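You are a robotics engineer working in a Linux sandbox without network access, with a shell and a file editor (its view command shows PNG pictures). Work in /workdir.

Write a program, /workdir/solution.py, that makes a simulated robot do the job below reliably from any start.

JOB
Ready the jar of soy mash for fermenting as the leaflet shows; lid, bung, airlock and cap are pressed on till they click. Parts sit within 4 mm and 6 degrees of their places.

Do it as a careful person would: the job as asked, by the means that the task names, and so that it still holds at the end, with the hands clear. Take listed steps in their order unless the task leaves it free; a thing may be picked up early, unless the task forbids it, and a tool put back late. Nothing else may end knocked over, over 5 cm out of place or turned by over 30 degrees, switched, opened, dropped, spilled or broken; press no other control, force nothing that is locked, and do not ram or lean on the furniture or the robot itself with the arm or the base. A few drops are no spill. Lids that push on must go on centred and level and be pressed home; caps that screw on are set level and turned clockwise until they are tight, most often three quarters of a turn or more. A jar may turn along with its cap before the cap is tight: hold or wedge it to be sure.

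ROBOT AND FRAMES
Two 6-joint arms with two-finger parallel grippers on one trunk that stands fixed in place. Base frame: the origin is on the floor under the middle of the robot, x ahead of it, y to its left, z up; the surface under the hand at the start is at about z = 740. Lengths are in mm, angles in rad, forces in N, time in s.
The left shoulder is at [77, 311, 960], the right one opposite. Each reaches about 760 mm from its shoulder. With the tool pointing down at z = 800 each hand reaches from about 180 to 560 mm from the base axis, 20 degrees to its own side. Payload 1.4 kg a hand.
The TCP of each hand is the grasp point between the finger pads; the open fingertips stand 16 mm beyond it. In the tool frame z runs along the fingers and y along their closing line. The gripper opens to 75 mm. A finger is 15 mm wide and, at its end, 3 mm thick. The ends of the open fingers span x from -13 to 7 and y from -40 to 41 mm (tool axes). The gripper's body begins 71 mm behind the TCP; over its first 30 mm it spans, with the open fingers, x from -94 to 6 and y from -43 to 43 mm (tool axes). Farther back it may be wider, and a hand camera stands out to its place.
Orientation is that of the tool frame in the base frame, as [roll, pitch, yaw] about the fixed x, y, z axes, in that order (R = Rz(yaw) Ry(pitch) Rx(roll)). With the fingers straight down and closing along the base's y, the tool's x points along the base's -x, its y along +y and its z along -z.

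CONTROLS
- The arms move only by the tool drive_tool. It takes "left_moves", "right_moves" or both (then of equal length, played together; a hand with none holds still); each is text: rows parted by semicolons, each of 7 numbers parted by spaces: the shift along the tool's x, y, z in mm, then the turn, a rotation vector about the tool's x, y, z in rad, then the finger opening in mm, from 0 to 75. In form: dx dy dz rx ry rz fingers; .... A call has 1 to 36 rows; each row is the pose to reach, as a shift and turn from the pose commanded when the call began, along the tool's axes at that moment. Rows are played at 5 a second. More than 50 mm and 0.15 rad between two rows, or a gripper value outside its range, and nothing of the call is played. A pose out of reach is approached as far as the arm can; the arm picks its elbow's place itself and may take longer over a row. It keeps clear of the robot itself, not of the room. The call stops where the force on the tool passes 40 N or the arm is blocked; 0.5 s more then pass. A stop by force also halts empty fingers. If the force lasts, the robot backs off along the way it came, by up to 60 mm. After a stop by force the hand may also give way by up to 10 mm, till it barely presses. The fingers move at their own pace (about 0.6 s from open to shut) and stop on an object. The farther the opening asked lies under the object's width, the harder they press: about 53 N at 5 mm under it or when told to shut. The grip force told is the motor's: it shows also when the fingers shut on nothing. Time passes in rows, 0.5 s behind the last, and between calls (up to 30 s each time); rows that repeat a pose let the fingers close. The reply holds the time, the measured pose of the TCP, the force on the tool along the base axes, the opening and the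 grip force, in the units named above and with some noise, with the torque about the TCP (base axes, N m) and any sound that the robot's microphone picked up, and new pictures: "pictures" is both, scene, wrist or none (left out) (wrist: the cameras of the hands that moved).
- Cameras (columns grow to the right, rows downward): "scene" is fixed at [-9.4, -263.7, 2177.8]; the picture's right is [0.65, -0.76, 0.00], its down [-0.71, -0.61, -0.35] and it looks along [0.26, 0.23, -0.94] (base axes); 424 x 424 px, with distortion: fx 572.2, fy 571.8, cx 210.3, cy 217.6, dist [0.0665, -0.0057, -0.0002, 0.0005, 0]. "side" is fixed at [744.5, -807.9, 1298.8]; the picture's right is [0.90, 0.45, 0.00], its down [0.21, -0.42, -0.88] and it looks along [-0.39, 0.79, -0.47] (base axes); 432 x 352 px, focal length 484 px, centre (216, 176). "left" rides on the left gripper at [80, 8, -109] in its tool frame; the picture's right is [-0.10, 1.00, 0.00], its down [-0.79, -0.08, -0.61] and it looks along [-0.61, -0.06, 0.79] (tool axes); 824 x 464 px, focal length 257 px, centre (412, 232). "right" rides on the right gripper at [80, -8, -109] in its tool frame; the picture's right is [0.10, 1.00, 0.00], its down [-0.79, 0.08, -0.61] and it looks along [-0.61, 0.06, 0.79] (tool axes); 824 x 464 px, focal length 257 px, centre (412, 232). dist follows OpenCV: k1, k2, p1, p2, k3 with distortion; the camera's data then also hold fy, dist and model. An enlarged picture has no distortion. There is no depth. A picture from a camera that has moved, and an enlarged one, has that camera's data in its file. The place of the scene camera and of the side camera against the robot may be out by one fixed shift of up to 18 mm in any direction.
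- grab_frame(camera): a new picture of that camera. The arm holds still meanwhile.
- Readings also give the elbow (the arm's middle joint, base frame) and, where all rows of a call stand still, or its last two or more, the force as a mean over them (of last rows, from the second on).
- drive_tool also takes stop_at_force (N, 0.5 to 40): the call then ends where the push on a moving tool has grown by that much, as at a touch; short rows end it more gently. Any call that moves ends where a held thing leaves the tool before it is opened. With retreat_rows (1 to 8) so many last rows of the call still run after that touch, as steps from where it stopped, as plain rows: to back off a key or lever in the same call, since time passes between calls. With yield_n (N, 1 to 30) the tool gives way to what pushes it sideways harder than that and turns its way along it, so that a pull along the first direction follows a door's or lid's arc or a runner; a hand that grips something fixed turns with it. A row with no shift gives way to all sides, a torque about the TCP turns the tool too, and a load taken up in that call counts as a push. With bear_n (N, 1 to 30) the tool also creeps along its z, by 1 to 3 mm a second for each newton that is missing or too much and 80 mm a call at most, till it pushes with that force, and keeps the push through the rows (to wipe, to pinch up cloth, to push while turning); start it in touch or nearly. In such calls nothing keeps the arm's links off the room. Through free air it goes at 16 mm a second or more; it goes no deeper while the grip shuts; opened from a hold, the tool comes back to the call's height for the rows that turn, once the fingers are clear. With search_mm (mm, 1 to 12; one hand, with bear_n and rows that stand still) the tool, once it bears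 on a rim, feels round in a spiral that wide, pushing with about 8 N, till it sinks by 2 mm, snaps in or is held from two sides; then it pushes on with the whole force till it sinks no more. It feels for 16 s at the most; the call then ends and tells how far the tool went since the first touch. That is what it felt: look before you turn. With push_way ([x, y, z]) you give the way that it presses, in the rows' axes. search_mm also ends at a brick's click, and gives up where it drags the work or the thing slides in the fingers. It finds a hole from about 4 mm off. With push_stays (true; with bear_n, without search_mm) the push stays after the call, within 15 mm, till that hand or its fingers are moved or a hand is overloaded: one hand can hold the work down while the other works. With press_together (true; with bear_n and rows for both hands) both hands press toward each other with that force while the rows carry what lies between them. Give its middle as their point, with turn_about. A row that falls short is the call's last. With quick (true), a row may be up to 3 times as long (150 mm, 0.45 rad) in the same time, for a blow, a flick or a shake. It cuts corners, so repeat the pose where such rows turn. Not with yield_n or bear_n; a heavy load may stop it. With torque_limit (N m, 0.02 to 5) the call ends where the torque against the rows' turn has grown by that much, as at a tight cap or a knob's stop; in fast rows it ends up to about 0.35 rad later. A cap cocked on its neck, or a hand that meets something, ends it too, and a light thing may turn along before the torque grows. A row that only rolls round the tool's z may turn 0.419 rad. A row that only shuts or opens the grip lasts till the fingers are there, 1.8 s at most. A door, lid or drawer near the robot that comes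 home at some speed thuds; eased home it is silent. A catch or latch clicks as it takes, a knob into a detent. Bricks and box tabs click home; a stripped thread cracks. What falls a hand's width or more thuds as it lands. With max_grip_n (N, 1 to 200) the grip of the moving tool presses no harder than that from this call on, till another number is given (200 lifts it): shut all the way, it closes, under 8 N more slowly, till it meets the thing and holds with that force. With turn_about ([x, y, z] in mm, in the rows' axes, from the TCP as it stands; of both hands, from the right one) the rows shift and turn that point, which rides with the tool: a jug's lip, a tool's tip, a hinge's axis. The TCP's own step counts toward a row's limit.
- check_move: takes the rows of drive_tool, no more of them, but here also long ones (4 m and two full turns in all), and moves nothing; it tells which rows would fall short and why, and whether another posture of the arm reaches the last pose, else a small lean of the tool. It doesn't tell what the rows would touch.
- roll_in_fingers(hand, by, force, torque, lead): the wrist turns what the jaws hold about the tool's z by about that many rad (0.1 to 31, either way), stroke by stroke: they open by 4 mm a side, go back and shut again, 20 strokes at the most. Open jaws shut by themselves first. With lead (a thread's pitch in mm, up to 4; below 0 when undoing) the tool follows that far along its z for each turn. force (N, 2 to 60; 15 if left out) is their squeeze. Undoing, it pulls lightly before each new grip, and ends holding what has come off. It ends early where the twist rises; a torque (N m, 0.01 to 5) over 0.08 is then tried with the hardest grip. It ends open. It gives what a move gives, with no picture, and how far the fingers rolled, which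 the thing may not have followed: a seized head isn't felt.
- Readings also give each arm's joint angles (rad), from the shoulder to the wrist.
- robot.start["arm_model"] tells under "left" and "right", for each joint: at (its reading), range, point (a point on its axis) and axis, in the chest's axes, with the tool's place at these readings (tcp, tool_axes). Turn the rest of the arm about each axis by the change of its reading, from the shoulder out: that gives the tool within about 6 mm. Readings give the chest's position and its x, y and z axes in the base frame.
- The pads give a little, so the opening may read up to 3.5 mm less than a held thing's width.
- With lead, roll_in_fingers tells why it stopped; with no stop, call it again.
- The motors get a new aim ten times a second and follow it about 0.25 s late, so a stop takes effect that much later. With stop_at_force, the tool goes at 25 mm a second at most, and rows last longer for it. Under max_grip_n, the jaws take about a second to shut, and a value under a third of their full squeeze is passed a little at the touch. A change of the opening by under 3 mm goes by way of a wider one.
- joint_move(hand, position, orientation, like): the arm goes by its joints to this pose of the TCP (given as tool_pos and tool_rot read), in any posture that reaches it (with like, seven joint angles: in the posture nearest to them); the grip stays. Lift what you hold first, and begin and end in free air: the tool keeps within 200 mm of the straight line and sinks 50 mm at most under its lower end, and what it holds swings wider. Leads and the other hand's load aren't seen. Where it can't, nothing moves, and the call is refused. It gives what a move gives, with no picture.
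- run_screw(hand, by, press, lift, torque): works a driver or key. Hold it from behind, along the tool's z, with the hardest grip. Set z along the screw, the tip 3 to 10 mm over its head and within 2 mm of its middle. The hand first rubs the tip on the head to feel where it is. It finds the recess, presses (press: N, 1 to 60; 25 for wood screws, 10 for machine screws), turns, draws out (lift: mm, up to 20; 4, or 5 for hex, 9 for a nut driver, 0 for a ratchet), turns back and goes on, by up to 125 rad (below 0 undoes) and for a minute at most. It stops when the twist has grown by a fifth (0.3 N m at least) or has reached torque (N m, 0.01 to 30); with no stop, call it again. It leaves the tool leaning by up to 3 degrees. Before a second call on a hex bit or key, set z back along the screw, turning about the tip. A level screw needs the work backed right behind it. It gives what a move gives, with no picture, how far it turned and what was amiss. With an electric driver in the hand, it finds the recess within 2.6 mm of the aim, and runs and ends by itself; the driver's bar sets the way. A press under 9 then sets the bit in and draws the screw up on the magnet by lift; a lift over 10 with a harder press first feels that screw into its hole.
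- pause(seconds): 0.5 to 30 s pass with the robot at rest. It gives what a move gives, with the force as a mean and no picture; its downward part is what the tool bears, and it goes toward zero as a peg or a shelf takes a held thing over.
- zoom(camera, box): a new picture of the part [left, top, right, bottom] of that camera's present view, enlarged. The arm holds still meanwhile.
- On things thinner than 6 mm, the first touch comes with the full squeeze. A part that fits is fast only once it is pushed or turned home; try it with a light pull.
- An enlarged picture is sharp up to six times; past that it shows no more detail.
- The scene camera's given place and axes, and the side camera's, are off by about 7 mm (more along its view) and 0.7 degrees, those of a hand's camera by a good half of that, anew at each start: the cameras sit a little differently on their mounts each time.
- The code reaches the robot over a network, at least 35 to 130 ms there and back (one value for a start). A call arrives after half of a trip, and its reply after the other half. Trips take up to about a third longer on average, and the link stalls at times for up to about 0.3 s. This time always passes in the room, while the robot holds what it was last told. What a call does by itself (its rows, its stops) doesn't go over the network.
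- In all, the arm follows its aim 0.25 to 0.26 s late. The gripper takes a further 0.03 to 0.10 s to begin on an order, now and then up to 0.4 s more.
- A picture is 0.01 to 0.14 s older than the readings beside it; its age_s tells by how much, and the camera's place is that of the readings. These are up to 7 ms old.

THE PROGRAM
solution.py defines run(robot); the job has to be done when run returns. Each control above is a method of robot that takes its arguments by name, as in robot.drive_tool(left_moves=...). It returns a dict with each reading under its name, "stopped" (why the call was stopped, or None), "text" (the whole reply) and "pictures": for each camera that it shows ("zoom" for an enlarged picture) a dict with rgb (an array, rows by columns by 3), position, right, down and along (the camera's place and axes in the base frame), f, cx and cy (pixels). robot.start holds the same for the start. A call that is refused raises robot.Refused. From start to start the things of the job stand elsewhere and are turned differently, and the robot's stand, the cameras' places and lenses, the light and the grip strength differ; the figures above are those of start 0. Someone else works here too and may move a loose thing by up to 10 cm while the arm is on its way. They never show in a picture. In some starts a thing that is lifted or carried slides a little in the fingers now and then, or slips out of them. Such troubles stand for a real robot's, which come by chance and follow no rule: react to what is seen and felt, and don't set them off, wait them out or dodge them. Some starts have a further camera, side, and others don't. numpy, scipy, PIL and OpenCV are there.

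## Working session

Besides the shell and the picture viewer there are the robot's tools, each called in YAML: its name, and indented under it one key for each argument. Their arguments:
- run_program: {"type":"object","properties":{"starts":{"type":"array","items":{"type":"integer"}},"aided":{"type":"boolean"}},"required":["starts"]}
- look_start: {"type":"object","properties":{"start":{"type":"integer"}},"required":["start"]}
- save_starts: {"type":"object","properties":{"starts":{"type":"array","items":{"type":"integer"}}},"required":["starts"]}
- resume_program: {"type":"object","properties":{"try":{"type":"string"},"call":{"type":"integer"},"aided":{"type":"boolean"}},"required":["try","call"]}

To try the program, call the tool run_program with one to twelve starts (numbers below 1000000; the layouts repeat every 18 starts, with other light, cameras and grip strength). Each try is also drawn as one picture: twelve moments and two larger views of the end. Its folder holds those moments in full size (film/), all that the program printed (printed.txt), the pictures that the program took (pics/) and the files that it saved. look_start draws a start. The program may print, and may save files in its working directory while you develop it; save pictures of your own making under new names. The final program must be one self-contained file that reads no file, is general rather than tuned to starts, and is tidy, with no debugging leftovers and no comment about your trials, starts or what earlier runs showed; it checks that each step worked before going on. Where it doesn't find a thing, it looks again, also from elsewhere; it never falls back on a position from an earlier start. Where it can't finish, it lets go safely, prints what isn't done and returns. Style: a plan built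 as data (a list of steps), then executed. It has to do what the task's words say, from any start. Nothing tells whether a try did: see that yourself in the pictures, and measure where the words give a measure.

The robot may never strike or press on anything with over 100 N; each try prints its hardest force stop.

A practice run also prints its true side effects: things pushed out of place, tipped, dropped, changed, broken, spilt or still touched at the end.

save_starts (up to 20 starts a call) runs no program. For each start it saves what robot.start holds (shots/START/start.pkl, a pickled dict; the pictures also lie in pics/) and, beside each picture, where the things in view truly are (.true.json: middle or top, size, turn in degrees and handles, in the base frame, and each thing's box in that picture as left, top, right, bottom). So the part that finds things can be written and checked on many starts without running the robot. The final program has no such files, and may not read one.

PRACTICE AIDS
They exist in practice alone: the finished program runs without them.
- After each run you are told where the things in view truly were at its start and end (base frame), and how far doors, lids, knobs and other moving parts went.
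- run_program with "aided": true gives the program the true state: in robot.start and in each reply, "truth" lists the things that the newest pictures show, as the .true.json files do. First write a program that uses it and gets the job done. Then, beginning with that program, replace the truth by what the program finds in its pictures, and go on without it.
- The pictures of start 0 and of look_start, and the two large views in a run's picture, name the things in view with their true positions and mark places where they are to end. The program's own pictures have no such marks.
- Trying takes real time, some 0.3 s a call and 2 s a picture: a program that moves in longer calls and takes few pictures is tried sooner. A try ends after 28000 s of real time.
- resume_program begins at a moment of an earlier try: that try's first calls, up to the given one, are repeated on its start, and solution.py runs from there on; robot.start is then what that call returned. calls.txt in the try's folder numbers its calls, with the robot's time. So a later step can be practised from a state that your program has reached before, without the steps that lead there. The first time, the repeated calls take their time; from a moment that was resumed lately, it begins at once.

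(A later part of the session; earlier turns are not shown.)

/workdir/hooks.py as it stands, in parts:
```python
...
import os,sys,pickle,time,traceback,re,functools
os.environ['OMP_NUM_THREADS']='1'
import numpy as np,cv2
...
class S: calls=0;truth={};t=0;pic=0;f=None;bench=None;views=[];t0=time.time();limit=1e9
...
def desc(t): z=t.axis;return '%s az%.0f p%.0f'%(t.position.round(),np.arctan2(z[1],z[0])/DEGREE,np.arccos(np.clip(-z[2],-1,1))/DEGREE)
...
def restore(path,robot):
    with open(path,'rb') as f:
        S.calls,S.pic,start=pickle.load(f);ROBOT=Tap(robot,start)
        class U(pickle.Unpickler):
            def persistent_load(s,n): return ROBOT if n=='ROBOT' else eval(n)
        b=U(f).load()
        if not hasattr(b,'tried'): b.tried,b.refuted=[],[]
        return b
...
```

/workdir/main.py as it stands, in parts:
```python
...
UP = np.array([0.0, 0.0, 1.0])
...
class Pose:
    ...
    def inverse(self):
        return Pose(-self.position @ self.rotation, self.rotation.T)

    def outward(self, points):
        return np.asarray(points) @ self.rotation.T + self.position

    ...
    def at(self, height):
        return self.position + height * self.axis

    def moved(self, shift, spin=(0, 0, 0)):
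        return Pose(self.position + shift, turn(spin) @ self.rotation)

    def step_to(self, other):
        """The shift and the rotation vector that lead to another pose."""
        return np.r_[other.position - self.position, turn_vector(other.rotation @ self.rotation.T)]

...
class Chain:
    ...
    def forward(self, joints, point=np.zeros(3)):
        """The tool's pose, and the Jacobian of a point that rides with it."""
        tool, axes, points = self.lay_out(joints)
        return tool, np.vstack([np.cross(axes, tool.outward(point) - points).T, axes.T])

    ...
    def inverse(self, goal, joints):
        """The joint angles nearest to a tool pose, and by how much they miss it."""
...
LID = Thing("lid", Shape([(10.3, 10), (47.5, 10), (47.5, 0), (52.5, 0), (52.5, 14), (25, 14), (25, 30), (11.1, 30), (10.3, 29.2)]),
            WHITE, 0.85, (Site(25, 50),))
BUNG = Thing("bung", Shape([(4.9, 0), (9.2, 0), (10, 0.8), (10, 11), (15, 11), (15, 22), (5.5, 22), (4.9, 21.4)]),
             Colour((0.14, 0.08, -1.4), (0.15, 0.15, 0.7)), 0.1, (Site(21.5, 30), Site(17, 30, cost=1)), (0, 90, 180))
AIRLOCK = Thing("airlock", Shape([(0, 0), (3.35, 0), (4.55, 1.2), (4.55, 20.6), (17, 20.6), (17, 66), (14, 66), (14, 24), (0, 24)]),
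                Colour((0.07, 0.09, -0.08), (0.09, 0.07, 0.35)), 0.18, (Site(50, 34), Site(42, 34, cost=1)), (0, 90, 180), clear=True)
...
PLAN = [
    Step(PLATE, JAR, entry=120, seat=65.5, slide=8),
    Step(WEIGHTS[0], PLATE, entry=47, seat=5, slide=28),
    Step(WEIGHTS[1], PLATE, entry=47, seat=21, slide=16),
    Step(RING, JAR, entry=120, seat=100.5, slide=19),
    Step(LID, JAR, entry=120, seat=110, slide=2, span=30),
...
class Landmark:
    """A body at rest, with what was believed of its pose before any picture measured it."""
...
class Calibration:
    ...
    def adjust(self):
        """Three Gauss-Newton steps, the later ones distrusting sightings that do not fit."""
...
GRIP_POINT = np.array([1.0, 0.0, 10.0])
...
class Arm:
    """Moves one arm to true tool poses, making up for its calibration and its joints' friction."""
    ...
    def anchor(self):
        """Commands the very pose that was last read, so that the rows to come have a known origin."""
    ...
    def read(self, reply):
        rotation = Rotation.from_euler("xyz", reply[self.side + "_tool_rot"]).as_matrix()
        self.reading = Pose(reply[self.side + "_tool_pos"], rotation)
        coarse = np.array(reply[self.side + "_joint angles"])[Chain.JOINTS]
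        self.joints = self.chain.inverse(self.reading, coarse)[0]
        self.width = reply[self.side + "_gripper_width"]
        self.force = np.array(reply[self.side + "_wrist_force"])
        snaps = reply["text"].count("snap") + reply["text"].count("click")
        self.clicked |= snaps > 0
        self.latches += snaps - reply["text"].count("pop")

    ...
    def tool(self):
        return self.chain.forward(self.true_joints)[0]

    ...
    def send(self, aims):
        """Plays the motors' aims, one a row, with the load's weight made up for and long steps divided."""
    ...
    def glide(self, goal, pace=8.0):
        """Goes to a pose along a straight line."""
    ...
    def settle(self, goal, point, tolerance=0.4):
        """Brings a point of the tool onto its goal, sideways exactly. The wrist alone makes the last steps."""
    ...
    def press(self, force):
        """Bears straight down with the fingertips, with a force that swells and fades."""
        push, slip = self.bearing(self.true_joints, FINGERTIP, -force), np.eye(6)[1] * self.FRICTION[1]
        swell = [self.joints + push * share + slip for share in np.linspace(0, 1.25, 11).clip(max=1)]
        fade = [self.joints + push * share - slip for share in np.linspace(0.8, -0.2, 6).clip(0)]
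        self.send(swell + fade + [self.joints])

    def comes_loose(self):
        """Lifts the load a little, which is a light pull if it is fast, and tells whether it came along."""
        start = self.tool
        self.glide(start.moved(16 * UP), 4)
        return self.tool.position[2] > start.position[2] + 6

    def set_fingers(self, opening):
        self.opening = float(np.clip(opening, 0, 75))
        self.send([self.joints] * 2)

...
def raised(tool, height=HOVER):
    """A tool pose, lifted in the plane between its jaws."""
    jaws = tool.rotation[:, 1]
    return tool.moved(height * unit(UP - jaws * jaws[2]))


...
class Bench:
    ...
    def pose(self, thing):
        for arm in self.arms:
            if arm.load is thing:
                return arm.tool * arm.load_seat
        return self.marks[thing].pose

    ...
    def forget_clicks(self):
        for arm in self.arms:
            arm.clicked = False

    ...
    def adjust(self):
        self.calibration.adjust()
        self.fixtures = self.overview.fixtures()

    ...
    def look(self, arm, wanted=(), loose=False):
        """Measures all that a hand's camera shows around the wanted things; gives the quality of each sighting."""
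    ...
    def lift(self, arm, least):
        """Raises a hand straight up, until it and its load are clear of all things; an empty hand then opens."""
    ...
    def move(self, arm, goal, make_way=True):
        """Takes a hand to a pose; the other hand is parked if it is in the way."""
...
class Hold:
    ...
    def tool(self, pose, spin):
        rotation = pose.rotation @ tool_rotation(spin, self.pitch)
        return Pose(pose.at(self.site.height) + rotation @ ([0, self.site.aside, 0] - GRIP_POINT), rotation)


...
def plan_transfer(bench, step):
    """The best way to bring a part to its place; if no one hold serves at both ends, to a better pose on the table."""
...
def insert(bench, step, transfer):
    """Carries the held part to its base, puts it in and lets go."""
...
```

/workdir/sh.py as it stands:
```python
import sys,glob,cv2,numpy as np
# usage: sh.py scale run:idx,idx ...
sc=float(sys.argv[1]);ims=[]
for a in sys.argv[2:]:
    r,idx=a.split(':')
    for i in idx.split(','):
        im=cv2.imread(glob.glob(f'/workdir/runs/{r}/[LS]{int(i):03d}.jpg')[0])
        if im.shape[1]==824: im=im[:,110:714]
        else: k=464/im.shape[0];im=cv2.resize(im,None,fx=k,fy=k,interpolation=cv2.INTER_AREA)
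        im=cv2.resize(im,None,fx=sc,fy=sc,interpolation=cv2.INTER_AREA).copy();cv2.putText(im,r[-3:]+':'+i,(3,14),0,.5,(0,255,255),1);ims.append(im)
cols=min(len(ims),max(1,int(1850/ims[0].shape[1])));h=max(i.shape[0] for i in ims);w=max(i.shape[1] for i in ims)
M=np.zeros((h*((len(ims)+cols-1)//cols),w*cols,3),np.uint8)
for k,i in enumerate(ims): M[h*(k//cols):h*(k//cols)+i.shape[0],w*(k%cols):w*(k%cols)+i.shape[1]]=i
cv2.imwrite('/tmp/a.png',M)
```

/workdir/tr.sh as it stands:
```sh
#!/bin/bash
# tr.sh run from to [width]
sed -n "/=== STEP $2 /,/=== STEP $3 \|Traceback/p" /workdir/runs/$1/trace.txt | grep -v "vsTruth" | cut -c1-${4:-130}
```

```bash
cd /workdir; cat > fake.py <<'E'
import hooks
from hooks import *
class Fake:
    Refused=KeyError;start={}
ROWS=[]
def fake_send(self,aims,**o):
    self.joints=aims[-1].copy();ROWS.append(np.array(aims))
def load(path):
    Arm.send=fake_send;Arm.anchor=lambda s:None;S.f=sys.stdout
    return restore('/workdir/runs/'+path,Fake())
E
cat > /tmp/q.py <<'E'
import sys;sys.path.insert(0,'/workdir')
from fake import *
np.set_printoptions(precision=2)
B=load('037_start181/ck8.pkl');step=PLAN[8];T=main.plan_transfer(B,step);arm=T.arm
print(arm.chain.limits,arm.chain.rest)
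B.move(arm,raised(T.pick));arm.glide(T.pick);arm.load=step.part;arm.load_seat=T.pick.inverse()*B.marks[step.part].pose;arm.width=41
B.lift(arm,25);print(arm.tool.position,arm.joints);ROWS.clear()
B.move(arm,T.place.moved(UP*(step.depth+25)))
for q in ROWS[0][::3]: print(q,hooks.desc(arm.chain.forward(q)[0]))
E
python3 /tmp/q.py
```

```text
[402 0] plan cap right final c1.7 h12 ph36 [ 633. -422.  760.] az-5 p36 -> [520. -36. 953.] az36 p36
[[-2.58 -1.54  0.03 -1.54  0.03 -2.06]
 [ 3.02  2.06  3.05  1.54  3.11  2.06]] [0.21 0.13 1.65 1.36 1.56 0.21]
[ 632.46 -422.56  790.04] [-0.23  1.    1.17  0.27  1.5  -0.08]
[-0.23  1.    1.16  0.28  1.5  -0.08] [ 647. -430.  807.] az-7 p40
[-0.23  1.02  1.07  0.37  1.5  -0.08] [ 652. -432.  816.] az-7 p40
[-0.23  1.03  0.9   0.52  1.5  -0.08] [ 661. -434.  851.] az-7 p40
[-0.23  1.05  0.7   0.7   1.5  -0.08] [ 665. -435.  894.] az-7 p40
[-0.23  1.07  0.5   0.88  1.5  -0.08] [ 661. -434.  936.] az-7 p40
[-0.23  1.08  0.33  1.03  1.5  -0.08] [ 651. -431.  969.] az-7 p40
[-0.23  1.09  0.24  1.12  1.5  -0.08] [ 644. -430.  985.] az-7 p40
[-0.21  1.05  0.27  1.1   1.5  -0.08] [ 647. -416.  999.] az-6 p41
[-0.14  1.01  0.36  1.06  1.5  -0.08] [ 651. -373. 1001.] az-2 p41
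[-0.02  0.93  0.49  1.    1.5  -0.08] [ 650. -304. 1003.] az5 p41
[ 0.12  0.85  0.64  0.94  1.51 -0.08] [ 637. -225. 1005.] az12 p41
[ 0.26  0.76  0.8   0.87  1.51 -0.08] [ 609. -148. 1004.] az20 p41
[ 0.38  0.68  0.94  0.81  1.51 -0.08] [ 574.  -85. 1002.] az27 p41
[ 0.47  0.62  1.05  0.76  1.51 -0.08] [ 544.  -45. 1000.] az32 p41
[ 0.51  0.6   1.08  0.75  1.51 -0.08] [531. -31. 999.] az34 p41
```

```bash
cd /workdir; ./tr.sh 037_start190 6 8 100 | grep -E "look|STEP" | cut -c1-70; python3 - <<'E'
import pickle,cv2,numpy as np
ims=[]
for n in (63,64):
    d=pickle.load(open(f'runs/037_start190/L{n:03d}.pkl','rb'))[0]
    ims.append(cv2.cvtColor(cv2.imdecode(d['pic']['rgb'],1),cv2.COLOR_RGB2BGR)[::-1,::-1][:,180:640])
cv2.imwrite('/tmp/a.png',np.hstack(ims))
E
```

```text
[259 567] === STEP 6 airlock real 1127 cpu 195
[262 582] look L060 r airlock q0.76 d[0.2 0.  0. ]; gh post q0.65; ow 
[272 610] look L061 r airlock q0.74 d[ 1.1  0.4 -0.6]; bung q0.91 d[-0
[273 610] look L062 l airlock q0.83 d[ 0.6  0.4 -0.6]; bung q0.85 d[ 0
[279 623] look L063 r airlock q0.86 d[-0.1 -0.1  0.1]; bung q0.91 d[ 0
[280 623] look L064 l airlock q0.87 d[ 0.1 -0.5 -0.3]; bung q0.80 d[ 0
[287 636] look L065 r airlock q0.91 d[-0.3 -0.1 -3.4]; bung q0.73 d[-0
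[288 636] look L066 l airlock q0.79 d[ 0.6  0.5 -0.7]; bung q0.60 d[ 0
[296 655] === STEP 7 float real 1302 cpu 222
[299 670] look L067 r float q0.88 d[0.1 0.  0. ]
[309 698] look L068 r airlock q0.89 d[ 0.3 -0.1  0. ]; float q0.91 d[ 
[310 698] look L069 l airlock q0.77 d[-0.2 -0.2 -0.1]; float q0.89 d[-
[319 715] look L070 r airlock q0.93 d[0.1 0.  0.1]; float q0.97 d[ 0.3
[320 715] look L071 l airlock q0.79 d[-0.1  0.  -0.1]; float q0.85 d[-
[325 726] look L072 r airlock q0.91 d[0.1 0.1 0.1]; float q0.95 d[ 0.9
[326 726] look L073 l airlock q0.79 d[-0.2 -0.  -0.1]; float q0.88 d[-
[328 734] look L074 r airlock q0.91 d[0.2 0.  0.1]; float q0.97 d[ 0.4
[329 734] look L075 l airlock q0.79 d[-0.2 -0.  -0.1]; float q0.88 d[-
[335 750] look L076 r airlock q0.90 d[ 0.1 -0.   0. ]; float q0.78 d[ 
[336 750] look L077 l airlock q0.74 d[-0.  -0.1  0. ]; float q0.59 d[-
[336 750] === STEP 8 cap real 1514 cpu 269
```

View /tmp/a.png

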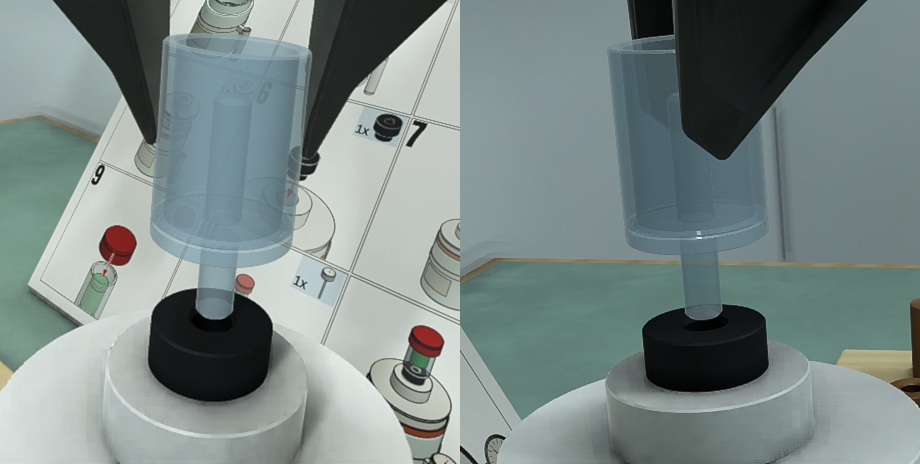

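```bash
cd /workdir; cat > xp.py <<'E'
import hooks
from hooks import *
def setup(robot,ck,side=1,opening=75):
    B=restore('/workdir/runs/'+ck,robot);arm=B.arms[side]
    for a in B.arms: a.read(robot.start)
    arm.opening=opening;arm.anchor();S.p0=arm.tool;B.forget_clicks();S.heard=[];S.worker=arm.side
    return B,arm
_read=Arm.read
def read(self,r):
    _read(self,r)
    for l in r['text'].split('\n'):
        if 'heard' in l and hasattr(S,'heard'): S.heard.append(l[7:])
Arm.read=read
def rep(arm,tag):
    r=S.last;print(tag,(S.p0.step_to(arm.tool)*[1,1,1,57,57,57]).round(1).tolist(),'F',r.get(arm.side+'_wrist_force'),'w',arm.width,S.heard);S.heard=[]
def grip_force(arm,n):
    arm.read(arm.robot.drive_tool(**{arm.side+'_moves':';'.join(['0 0 0 0 0 0 %g'%arm.opening]*4)},max_grip_n=n))
def grab_airlock(B,arm,n=None,h=50):
    tool=arm.tool.moved(B.pose(AIRLOCK).at(h)-arm.tool.outward(GRIP_POINT))
    arm.opening=46;arm.glide(raised(tool,30));arm.glide(tool,5);arm.settle(tool,GRIP_POINT,0.6)
    if n: grip_force(arm,n)
    arm.set_fingers(0);S.p0=arm.tool;rep(arm,'grip')
def wrench_ramp(arm,wrench,scales,point=GRIP_POINT):
    j0=arm.joints.copy();push=arm.chain.forward(arm.true_joints,point)[1].T@wrench/arm.STIFFNESS;hit=False
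    for k in scales:
        arm.send([j0+push*k+np.sign(push)*arm.FRICTION*(abs(push*k)>2e-3)]*3);hit=any('pop' in h for h in S.heard);rep(arm,'W%g'%k)
        if hit: break
    arm.send([j0]*3);return hit
def seen(B,arm,things):
    for t in things: B.marks[t]=Landmark(B.pose(t),3,6,0.08)
    for a in B.arms: B.look(a,things)
    print([(t.name,(B.pose(t).position-B.pose(LID).position).round(1).tolist()) for t in things])
E
cat > solution.py <<'E'
import sys,os
os.environ['OMP_NUM_THREADS']='1'
sys.path.insert(0,'/workdir')
from xp import *
def run(robot):
    B,arm=setup(robot,'037_start190/ck7.pkl')
    grab_airlock(B,arm)
    axis=arm.tool.rotation[:,1]
    wrench_ramp(arm,np.r_[0,0,0,axis*1000],[0.1,0.2,0.3,0.4,0.5,0.6,0.8])
    arm.load,arm.load_seat=AIRLOCK,arm.tool.inverse()*B.pose(AIRLOCK)
    print(arm.comes_loose());arm.glide(arm.tool.moved(14*UP),4);rep(arm,'up')
    B.marks[AIRLOCK]=Landmark(B.pose(AIRLOCK))
    seen(B,arm,[AIRLOCK,BUNG])
E
```

```text
(no output)
```

resume_program:
  try: "037_start190"
  call: 296
  aided: true

```text
start 190: the program crashed; ended at 679 s after 19 calls; force stops 0; side effects: jar airlock is still touched; picture: runs/038_start190/film.png
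truly, at the start (base frame, mm): mash jar middle [519.0, 40.0, 800.0], turned 64.0 degrees; pressing plate middle [611.0, 422.0, 769.0], turned 101.0 degrees; stoneware weight middle [423.0, 385.0, 758.0], turned -90.0 degrees; stoneware weight middle [423.0, 295.0, 758.0], turned -90.0 degrees; sealing ring middle [518.0, 215.0, 754.0], turned -90.0 degrees; airlock float middle [397.0, -361.0, 754.0], turned 150.0 degrees; dial thermometer middle [231.0, -136.0, 774.0], turned -81.0 degrees; jar lid middle [503.0, -126.0, 765.0], turned -87.0 degrees; bored bung middle [383.0, -116.0, 761.0], turned -173.0 degrees; airlock middle [461.0, -325.0, 783.0], turned -82.0 degrees; airlock cap middle [372.0, -287.0, 755.0], turned -20.0 degrees; weight board middle [483.0, 290.0, 745.0], turned -90.0 degrees; airlock board middle [469.0, -207.0, 765.0], turned -87.0 degrees
truly, at the end (base frame, mm): mash jar middle [519.0, 40.0, 800.0], turned 64.0 degrees; pressing plate middle [514.0, 27.0, 829.0], turned 57.0 degrees; stoneware weight middle [513.0, 27.0, 835.0], turned -123.0 degrees; stoneware weight middle [514.0, 26.0, 819.0], turned -109.0 degrees; sealing ring middle [512.0, 25.0, 844.0], turned -116.0 degrees; airlock float middle [397.0, -361.0, 754.0], turned 150.0 degrees; dial thermometer middle [231.0, -136.0, 774.0], turned -81.0 degrees; jar lid middle [512.0, 26.0, 865.0], turned -75.0 degrees; bored bung middle [511.0, 25.0, 905.0], turned -172.0 degrees; airlock middle [511.0, 26.0, 930.0], turned -45.0 degrees; airlock cap middle [372.0, -287.0, 755.0], turned -20.0 degrees; weight board middle [483.0, 290.0, 745.0], turned -90.0 degrees; jar leaflet middle [730.0, 73.0, 873.0], turned -91.0 degrees; airlock board middle [469.0, -207.0, 765.0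], turned -87.0 degrees
grip [0.0, 0.0, 0.0, 0.0, 0.0, 0.0] F [0.3, -0.3, 0.9] w 32.6 []
W0.1 [-0.4, 0.8, 0.5, 0.1, -0.1, 0.1] F [3.5, 2.3, 0.0] w 32.6 []
W0.2 [-0.8, 0.0, -0.4, -0.0, 0.0, 0.1] F [1.0, 1.9, 1.6] w 32.6 []
W0.3 [-0.9, 0.2, -1.2, -0.1, 0.0, 0.2] F [-0.1, 0.0, 2.5] w 32.5 []
W0.4 [-0.7, -0.3, -1.3, -0.1, 0.1, 0.1] F [1.1, 1.0, 3.2] w 32.5 []
W0.5 [-0.6, -0.5, -1.3, -0.2, 0.1, 0.0] F [0.5, 0.3, 3.1] w 32.5 []
W0.6 [-0.9, -0.4, -1.2, -0.3, 0.3, 0.0] F [-2.3, -1.7, 1.4] w 32.5 []
W0.8 [-0.6, -1.2, -1.7, -0.3, 0.3, -0.1] F [0.0, -0.8, 2.5] w 32.5 []
True
up [-0.2, -0.8, 23.2, -0.3, 0.5, -0.0] F [0.9, 0.9, -1.2] w 32.5 []
Traceback (most recent call last):
  File "solution.py", line 13, in run
    seen(B,arm,[AIRLOCK,BUNG])
    ~~~~^^^^^^^^^^^^^^^^^^^^^^
  File "/workdir/xp.py", line 31, in seen
    for a in B.arms: B.look(a,things)
                     ~~~~~~^^^^^^^^^^
  File "/workdir/hooks.py", line 41, in g
    r=f(*a,**k)
  File "/workdir/main.py", line 1432, in look
    doubt = max(self.calibration.uncertainty(frame, self.marks[thing]).diagonal()[:3].max() for thing in wanted) ** 0.5
            ~~~^^^^^^^^^^^^^^^^^^^^^^^^^^^^^^^^^^^^^^^^^^^^^^^^^^^^^^^^^^^^^^^^^^^^^^^^^^^^^^^^^^^^^^^^^^^^^^^^^
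  File "/workdir/main.py", line 1432, in <genexpr>
    doubt = max(self.calibration.uncertainty(frame, self.marks[thing]).diagonal()[:3].max() for thing in wanted) ** 0.5
                ~~~~~~~~~~~~~~~~~~~~~~~~~~~~^^^^^^^^^^^^^^^^^^^^^^^^^^
  File "/workdir/main.py", line 779, in uncertainty
    covariance[np.ix_(known, known)] = self.covariance[np.ix_(columns, columns)]
                                       ~~~~~~~~~~~~~~~^^^^^^^^^^^^^^^^^^^^^^^^^^
IndexError: index 6 is out of bounds for axis 0 with size 2
```

```bash
cd /workdir; python3 - <<'E'
s=open('xp.py').read()
s=s.replace("S.worker=arm.side\n","S.worker=arm.side;B.adjust()\n")
s+='''
def centre_press(B,arm,height=55,span=0,bias=(0,0),off=(0,0,0),forces=(4,7,11)):
    top=B.pose(AIRLOCK).at(height+2)+off;over=arm.tool.moved(top+3*UP-arm.tool.outward(FINGERTIP))
    arm.set_fingers(span);arm.glide(over.moved(18*UP));arm.settle(over.moved(15*UP),FINGERTIP,1.5);arm.glide(over,4);arm.settle(over,FINGERTIP,0.6);S.p0=over;rep(arm,'over')
    arm.dip(arm.tool.outward(FINGERTIP)[2]-top[2]+2);rep(arm,'dip')
    for f in forces:
        if B.clicked: break
        arm.press(f);rep(arm,'press%g'%f)
    arm.glide(raised(arm.tool,35),6);arm.set_fingers(75);rep(arm,'up');B.forget_clicks()
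'''
open('xp.py','w').write(s)
E
cat > solution.py <<'E'
import sys,os
os.environ['OMP_NUM_THREADS']='1'
sys.path.insert(0,'/workdir')
from xp import *
def run(robot):
    B,arm=setup(robot,'037_start190/ck7.pkl')
    centre_press(B,arm)
    grab_airlock(B,arm,n=12)
    wrench_ramp(arm,np.r_[0,0,1,0,0,0],[2,4,6,8,10,12,14,17])
    arm.load,arm.load_seat=AIRLOCK,arm.tool.inverse()*B.pose(AIRLOCK)
    print(arm.comes_loose());arm.glide(arm.tool.moved(14*UP),4);rep(arm,'up')
E
```

```text
(no output)
```

resume_program:
  try: "037_start190"
  call: 288
  aided: true

```text
start 190: the program ran to its end; ended at 669 s after 19 calls; force stops 0; side effects: jar airlock is still touched; picture: runs/039_start190/film.png
truly, at the start (base frame, mm): mash jar middle [519.0, 40.0, 800.0], turned 64.0 degrees; pressing plate middle [611.0, 422.0, 769.0], turned 101.0 degrees; stoneware weight middle [423.0, 385.0, 758.0], turned -90.0 degrees; stoneware weight middle [423.0, 295.0, 758.0], turned -90.0 degrees; sealing ring middle [518.0, 215.0, 754.0], turned -90.0 degrees; airlock float middle [397.0, -361.0, 754.0], turned 150.0 degrees; dial thermometer middle [231.0, -136.0, 774.0], turned -81.0 degrees; jar lid middle [503.0, -126.0, 765.0], turned -87.0 degrees; bored bung middle [383.0, -116.0, 761.0], turned -173.0 degrees; airlock middle [461.0, -325.0, 783.0], turned -82.0 degrees; airlock cap middle [372.0, -287.0, 755.0], turned -20.0 degrees; weight board middle [483.0, 290.0, 745.0], turned -90.0 degrees; airlock board middle [469.0, -207.0, 765.0], turned -87.0 degrees
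truly, at the end (base frame, mm): mash jar middle [519.0, 40.0, 800.0], turned 64.0 degrees; pressing plate middle [514.0, 27.0, 829.0], turned 57.0 degrees; stoneware weight middle [513.0, 27.0, 835.0], turned -123.0 degrees; stoneware weight middle [514.0, 26.0, 819.0], turned -109.0 degrees; sealing ring middle [512.0, 25.0, 844.0], turned -116.0 degrees; airlock float middle [397.0, -361.0, 754.0], turned 150.0 degrees; dial thermometer middle [231.0, -136.0, 774.0], turned -81.0 degrees; jar lid middle [512.0, 26.0, 865.0], turned -75.0 degrees; bored bung middle [512.0, 26.0, 914.0], turned -173.0 degrees; airlock middle [512.0, 26.0, 938.0], turned -40.0 degrees; airlock cap middle [372.0, -287.0, 755.0], turned -20.0 degrees; weight board middle [483.0, 290.0, 745.0], turned -90.0 degrees; jar leaflet middle [730.0, 73.0, 873.0], turned -91.0 degrees; airlock board middle [469.0, -207.0, 765.0], turned -87.0 degrees
over [-0.3, -0.3, -0.1, -0.1, 0.1, -0.0] F [0.2, 1.4, 0.0] w 0.2 []
dip [0.4, -0.3, -2.8, -0.2, 0.3, -0.1] F [-6.5, -5.0, 0.0] w 0.2 []
press4 [0.2, -0.6, -3.4, -0.2, 0.4, 0.0] F [-1.3, -0.8, 0.0] w 0.2 ['snap']
up [1.2, -1.1, 32.3, -0.2, 0.2, -0.2] F [-0.7, -0.8, -1.1] w 74.9 []
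grip [0.0, 0.0, 0.0, 0.0, 0.0, 0.0] F [1.6, 0.6, 0.9] w 33.9 []
W2 [1.5, -0.1, 3.2, 0.3, -0.4, -0.1] F [-1.7, -1.1, -2.8] w 33.2 ['pop']
True
up [0.1, -0.2, 32.3, -0.1, 0.1, 0.1] F [-0.2, -0.4, 0.2] w 33.2 []
```

```bash
cd /workdir
for s in 186 190; do ./tr.sh 037_start$s 8 9 170 | head -7; done; ./tr.sh 037_start183 9 10 200 | grep -v "^\[[0-9 ]*\] finger" | head -40; grep -B3 "bung is not" runs/037_start194/trace.txt | cut -c1-150;  grep -B3 "airlock is not" runs/037_start181/trace.txt | cut -c1-150
```

```text
[374 852] === STEP 8 cap real 1690 cpu 303
[374 852] plan cap right STAGE c11.1 h12 ph-12 [ 421. -396.  762.] az7 p9 -> [ 383. -480.  762.] az180 p12
[377 896] look L076 r !cap q0.00 d[ 0. -0. -0.]
[377 896] SETBACK the cap is not where it was
[394 916] jar_in_place True
[394 916] survey S077 missing ['cap']
[394 916] === STEP 8 cap real 1889 cpu 380
[336 750] === STEP 8 cap real 1514 cpu 269
[336 750] plan cap right final c3.1 h12 ph42 [ 374. -293.  765.] az1 p39 -> [520.  15. 952.] az36 p42
[339 772] look L078 r !cap q0.00 d[-0.  0. -0.]
[339 772] SETBACK the cap is not where it was
[358 793] jar_in_place True
[358 793] survey S079 missing ['cap']
[358 793] === STEP 8 cap real 1598 cpu 299
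[424 975] === STEP 9 thermometer real 2058 cpu 365
[424 975] plan thermometer right final c4.3 h60 ph66 [ 437. -444.  766.] az-175 p13 -> [561. -13. 862.] az60 p66
[427 989] look L101 r !mometer q0.00 d[-0. -0.  0.]
[427 989] SETBACK the thermometer is not where it was
[444 1009] jar_in_place True
[444 1009] survey S102 missing []
[444 1009] === STEP 9 thermometer real 2126 cpu 387
[444 1009] plan thermometer right STAGE c10.7 h28 ph90 [ 628. -277.  774.] az-16 p12 -> [ 278. -284.  767.] az-131 p0
[446 1048] look L103 r mometer q0.66 d[  4.1   8.8 -14.2]
[446 1048] plan thermometer right final c10.1 h60 ph78 [ 630. -299.  773.] az-11 p12 -> [560. -13. 860.] az60 p78
[448 1058] look L104 r mometer q0.63 d[ 1.1 -1.  -0.5]; gh post q0.84; ow post q0.72
[451 1070] settle n=1 [-0.5  0.1 -2.8  0.2 -0.4  0.1]
[453 1073] comes_loose True [-0.9  0.1 12.4]
[459 1103] look L105 r !mometer q0.30 d[0. 0. 0.]; sleeve q0.60 d[-5.6  2.3  0.2]; lid q0.74; ng ring q0.92; float q0.85
[459 1103]        sleeve 
[460 1103] look L106 l !mometer q0.36 d[0. 0. 0.]; sleeve q0.88 d[ 1.9 -1.   1.6]; jar q0.83; gh post q0.91; ow post q0.83
[461 1103] look L107 r mometer q0.46 d[17.4  5.2  7. ]; sleeve q0.60 d[4.7 9.2 0.1]; lid q0.75; ng ring q0.85; float q0.84
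[461 1103]        sleeve 
[462 1103] look L108 l mometer q0.44 d[-1.3 -3.3  1.5]; sleeve q0.61 d[ 0.2  0.9 -0.4]; ow post q0.79
[462 1103] SETBACK the thermometer is not to be seen
[465 1134] comes_loose True [ 0.1  0.  13. ]
[481 1150] jar_in_place True
[481 1150] survey S109 missing []
[481 1150] === STEP 9 thermometer real 2466 cpu 496
[484 1172] look L110 r mometer q0.51 d[-0.5 -8.6 11.4]; sleeve q0.48 d[ 0.2 -0.1 -0. ]; lid q0.89; ng ring q0.93
[484 1172]        sleeve 
[485 1172] look L111 l mometer q0.40 d[-0.5 -3.6  0.6]; sleeve q0.71 d[-6.4  5.4 -1.8]; jar q0.82
[486 1172] look L112 r mometer q0.57 d[-7.8 26.9 17.3]; sleeve q0.51 d[ 1.1  1.  -0.1]; lid q0.79; ng ring q0.90
[486 1172]        sleeve 
[487 1172] look L113 l mometer q0.49 d[ 0.  -8.7  0.6]; sleeve q0.76 d[-6.2  4.3 -1.8]; jar q0.83
[487 1172] SETBACK the thermometer is not to be seen
[490 1198] comes_loose True [ 0.2  0.4 11.7]
[506 1215] jar_in_place True
[506 1215] survey S114 missing []
[506 1215] === STEP 9 thermometer real 2618 cpu 527
[509 1240] look L115 r mometer q0.43 d[11.   0.9  9.4]; sleeve q0.71 d[11.   0.8 -0. ]; lid q0.82; ng ring q0.85
[509 1240]        sleeve 
[510 1240] look L116 l !mometer q0.35 d[-0. -0. -0.]; sleeve q0.66 d[ 0.  -1.1  0. ]; jar q0.86
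[511 1240] look L117 r !mometer q0.40 d[0. 0. 0.]; lid q0.79; ng ring q0.85
[512 1240] look L118 l mometer q0.47 d[-12.2  19.7  21.4]; sleeve q0.85 d[ 10.  -16.7   0.1]; jar q0.84
[198 451] === STEP 5 bung real 865 cpu 156
[198 451] plan bung right final c2.2 h22 ph42 [ 403. -291.  769.] az6 p42 -> [525.  69. 902.] az36 p42
[201 463] look L049 r !bung q0.00 d[ 0. -0.  0.]; !cap q0.27
[201 463] SETBACK the bung is not where it was
[286 606] === STEP 6 airlock real 1156 cpu 189
[286 606] plan airlock right final c0.5 h50 ph36 [ 425. -355.  809.] az-11 p36 -> [520. -36. 939.] az36 p36
[289 619] look L060 r !airlock q0.00 d[ 0.2 -0.  -0. ]; gh post q0.90; float q0.95; ow post q0.73
[289 619] SETBACK the airlock is not where it was
```

```bash
cd /workdir; python3 sh.py 0.75 037_start186:76 037_start190:78 037_start183:101,103,104,105,106 037_start194:49; grep "vsTruth" runs/037_start18[36]/trace.txt runs/037_start190/trace.txt | grep -E "cap|mometer" | cut -c1-110
```

```text
runs/037_start183/trace.txt:[33 82]     cap vsTruth [5.9 3.  0. ] tilt 0.0/0.0
runs/037_start183/trace.txt:[33 82]     rmometer vsTruth [-216.4 -102.5  -14.5] tilt 79.2/90.0
runs/037_start183/trace.txt:[373 838]        cap vsTruth [ 6.5  3.3 -0.1] tilt 0.1/0.0
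runs/037_start183/trace.txt:[386 888]        cap vsTruth [ 4.1  4.8 -0.8] tilt 0.7/1.0
runs/037_start183/trace.txt:[394 911]        cap vsTruth [ 3.1  4.  -0.6] tilt 0.2/0.0
runs/037_start183/trace.txt:[405 930]        cap vsTruth [ 3.1  4.3 -0.5] tilt 0.7/1.0
runs/037_start183/trace.txt:[412 944]        cap vsTruth [ 2.8  4.2 -1.1] tilt 0.5/0.0
runs/037_start183/trace.txt:[446 1048]        mometer vsTruth [10.3 70.1 -9.2] tilt 75.9/90.0
runs/037_start183/trace.txt:[448 1058]        mometer vsTruth [11.3 69.1 -9.5] tilt 75.6/90.0
runs/037_start183/trace.txt:[461 1103]        mometer vsTruth [ 23.7  -7.6 -62. ] tilt 25.2/165.0
runs/037_start183/trace.txt:[484 1172]        mometer vsTruth [  1.6  -3.3 -53.2] tilt 12.7/165.0
runs/037_start183/trace.txt:[486 1172]        mometer vsTruth [ -1.8  25.5 -47.8] tilt 7.7/165.0
runs/037_start183/trace.txt:[509 1240]        mometer vsTruth [ 10.2   0.9 -54.5] tilt 11.9/165.0
runs/037_start183/trace.txt:[535 1310]        mometer vsTruth [ -4.4   2.6 -64.7] tilt 1.8/165.0
runs/037_start183/trace.txt:[537 1310]        mometer vsTruth [ -6.    0.2 -64.6] tilt 2.0/165.0
runs/037_start183/trace.txt:[562 1378]        mometer vsTruth [ -8.5   2.2 -63.2] tilt 12.6/164.0
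runs/037_start183/trace.txt:[564 1378]        mometer vsTruth [-19.3  -8.1 -61.8] tilt 13.5/164.0
runs/037_start186/trace.txt:[33 87]     cap vsTruth [18.9  3.9 -5.2] tilt 15.3/22.0
runs/037_start186/trace.txt:[33 87]     rmometer vsTruth [29.1  4.9 -9.2] tilt 81.7/90.0
runs/037_start186/trace.txt:[400 960]        cap vsTruth [132.  420.6 179.9] tilt 17.7/22.0
runs/037_start190/trace.txt:[35 82]     cap vsTruth [ 6.6 -4.7 -3.3] tilt 5.7/25.0
runs/037_start190/trace.txt:[35 82]     rmometer vsTruth [ 9.3 -2.6 -0.2] tilt 180.0/180.0
runs/037_start190/trace.txt:[364 832]        cap vsTruth [158.4 309.5 178.1] tilt 17.6/25.0
runs/037_start190/trace.txt:[389 910]        cap vsTruth [154.  301.7 178.5] tilt 3.9/25.0
runs/037_start190/trace.txt:[392 910]        cap vsTruth [153.3 299.4 178.5] tilt 4.9/25.0
runs/037_start190/trace.txt:[417 989]        cap vsTruth [152.6 305.2 193. ] tilt 6.6/25.0
runs/037_start190/trace.txt:[418 989]        cap vsTruth [156.2 311.6 174.2] tilt 7.6/25.0
runs/037_start190/trace.txt:[443 1054]        cap vsTruth [155.1 303.7 177.1] tilt 2.9/25.0
```

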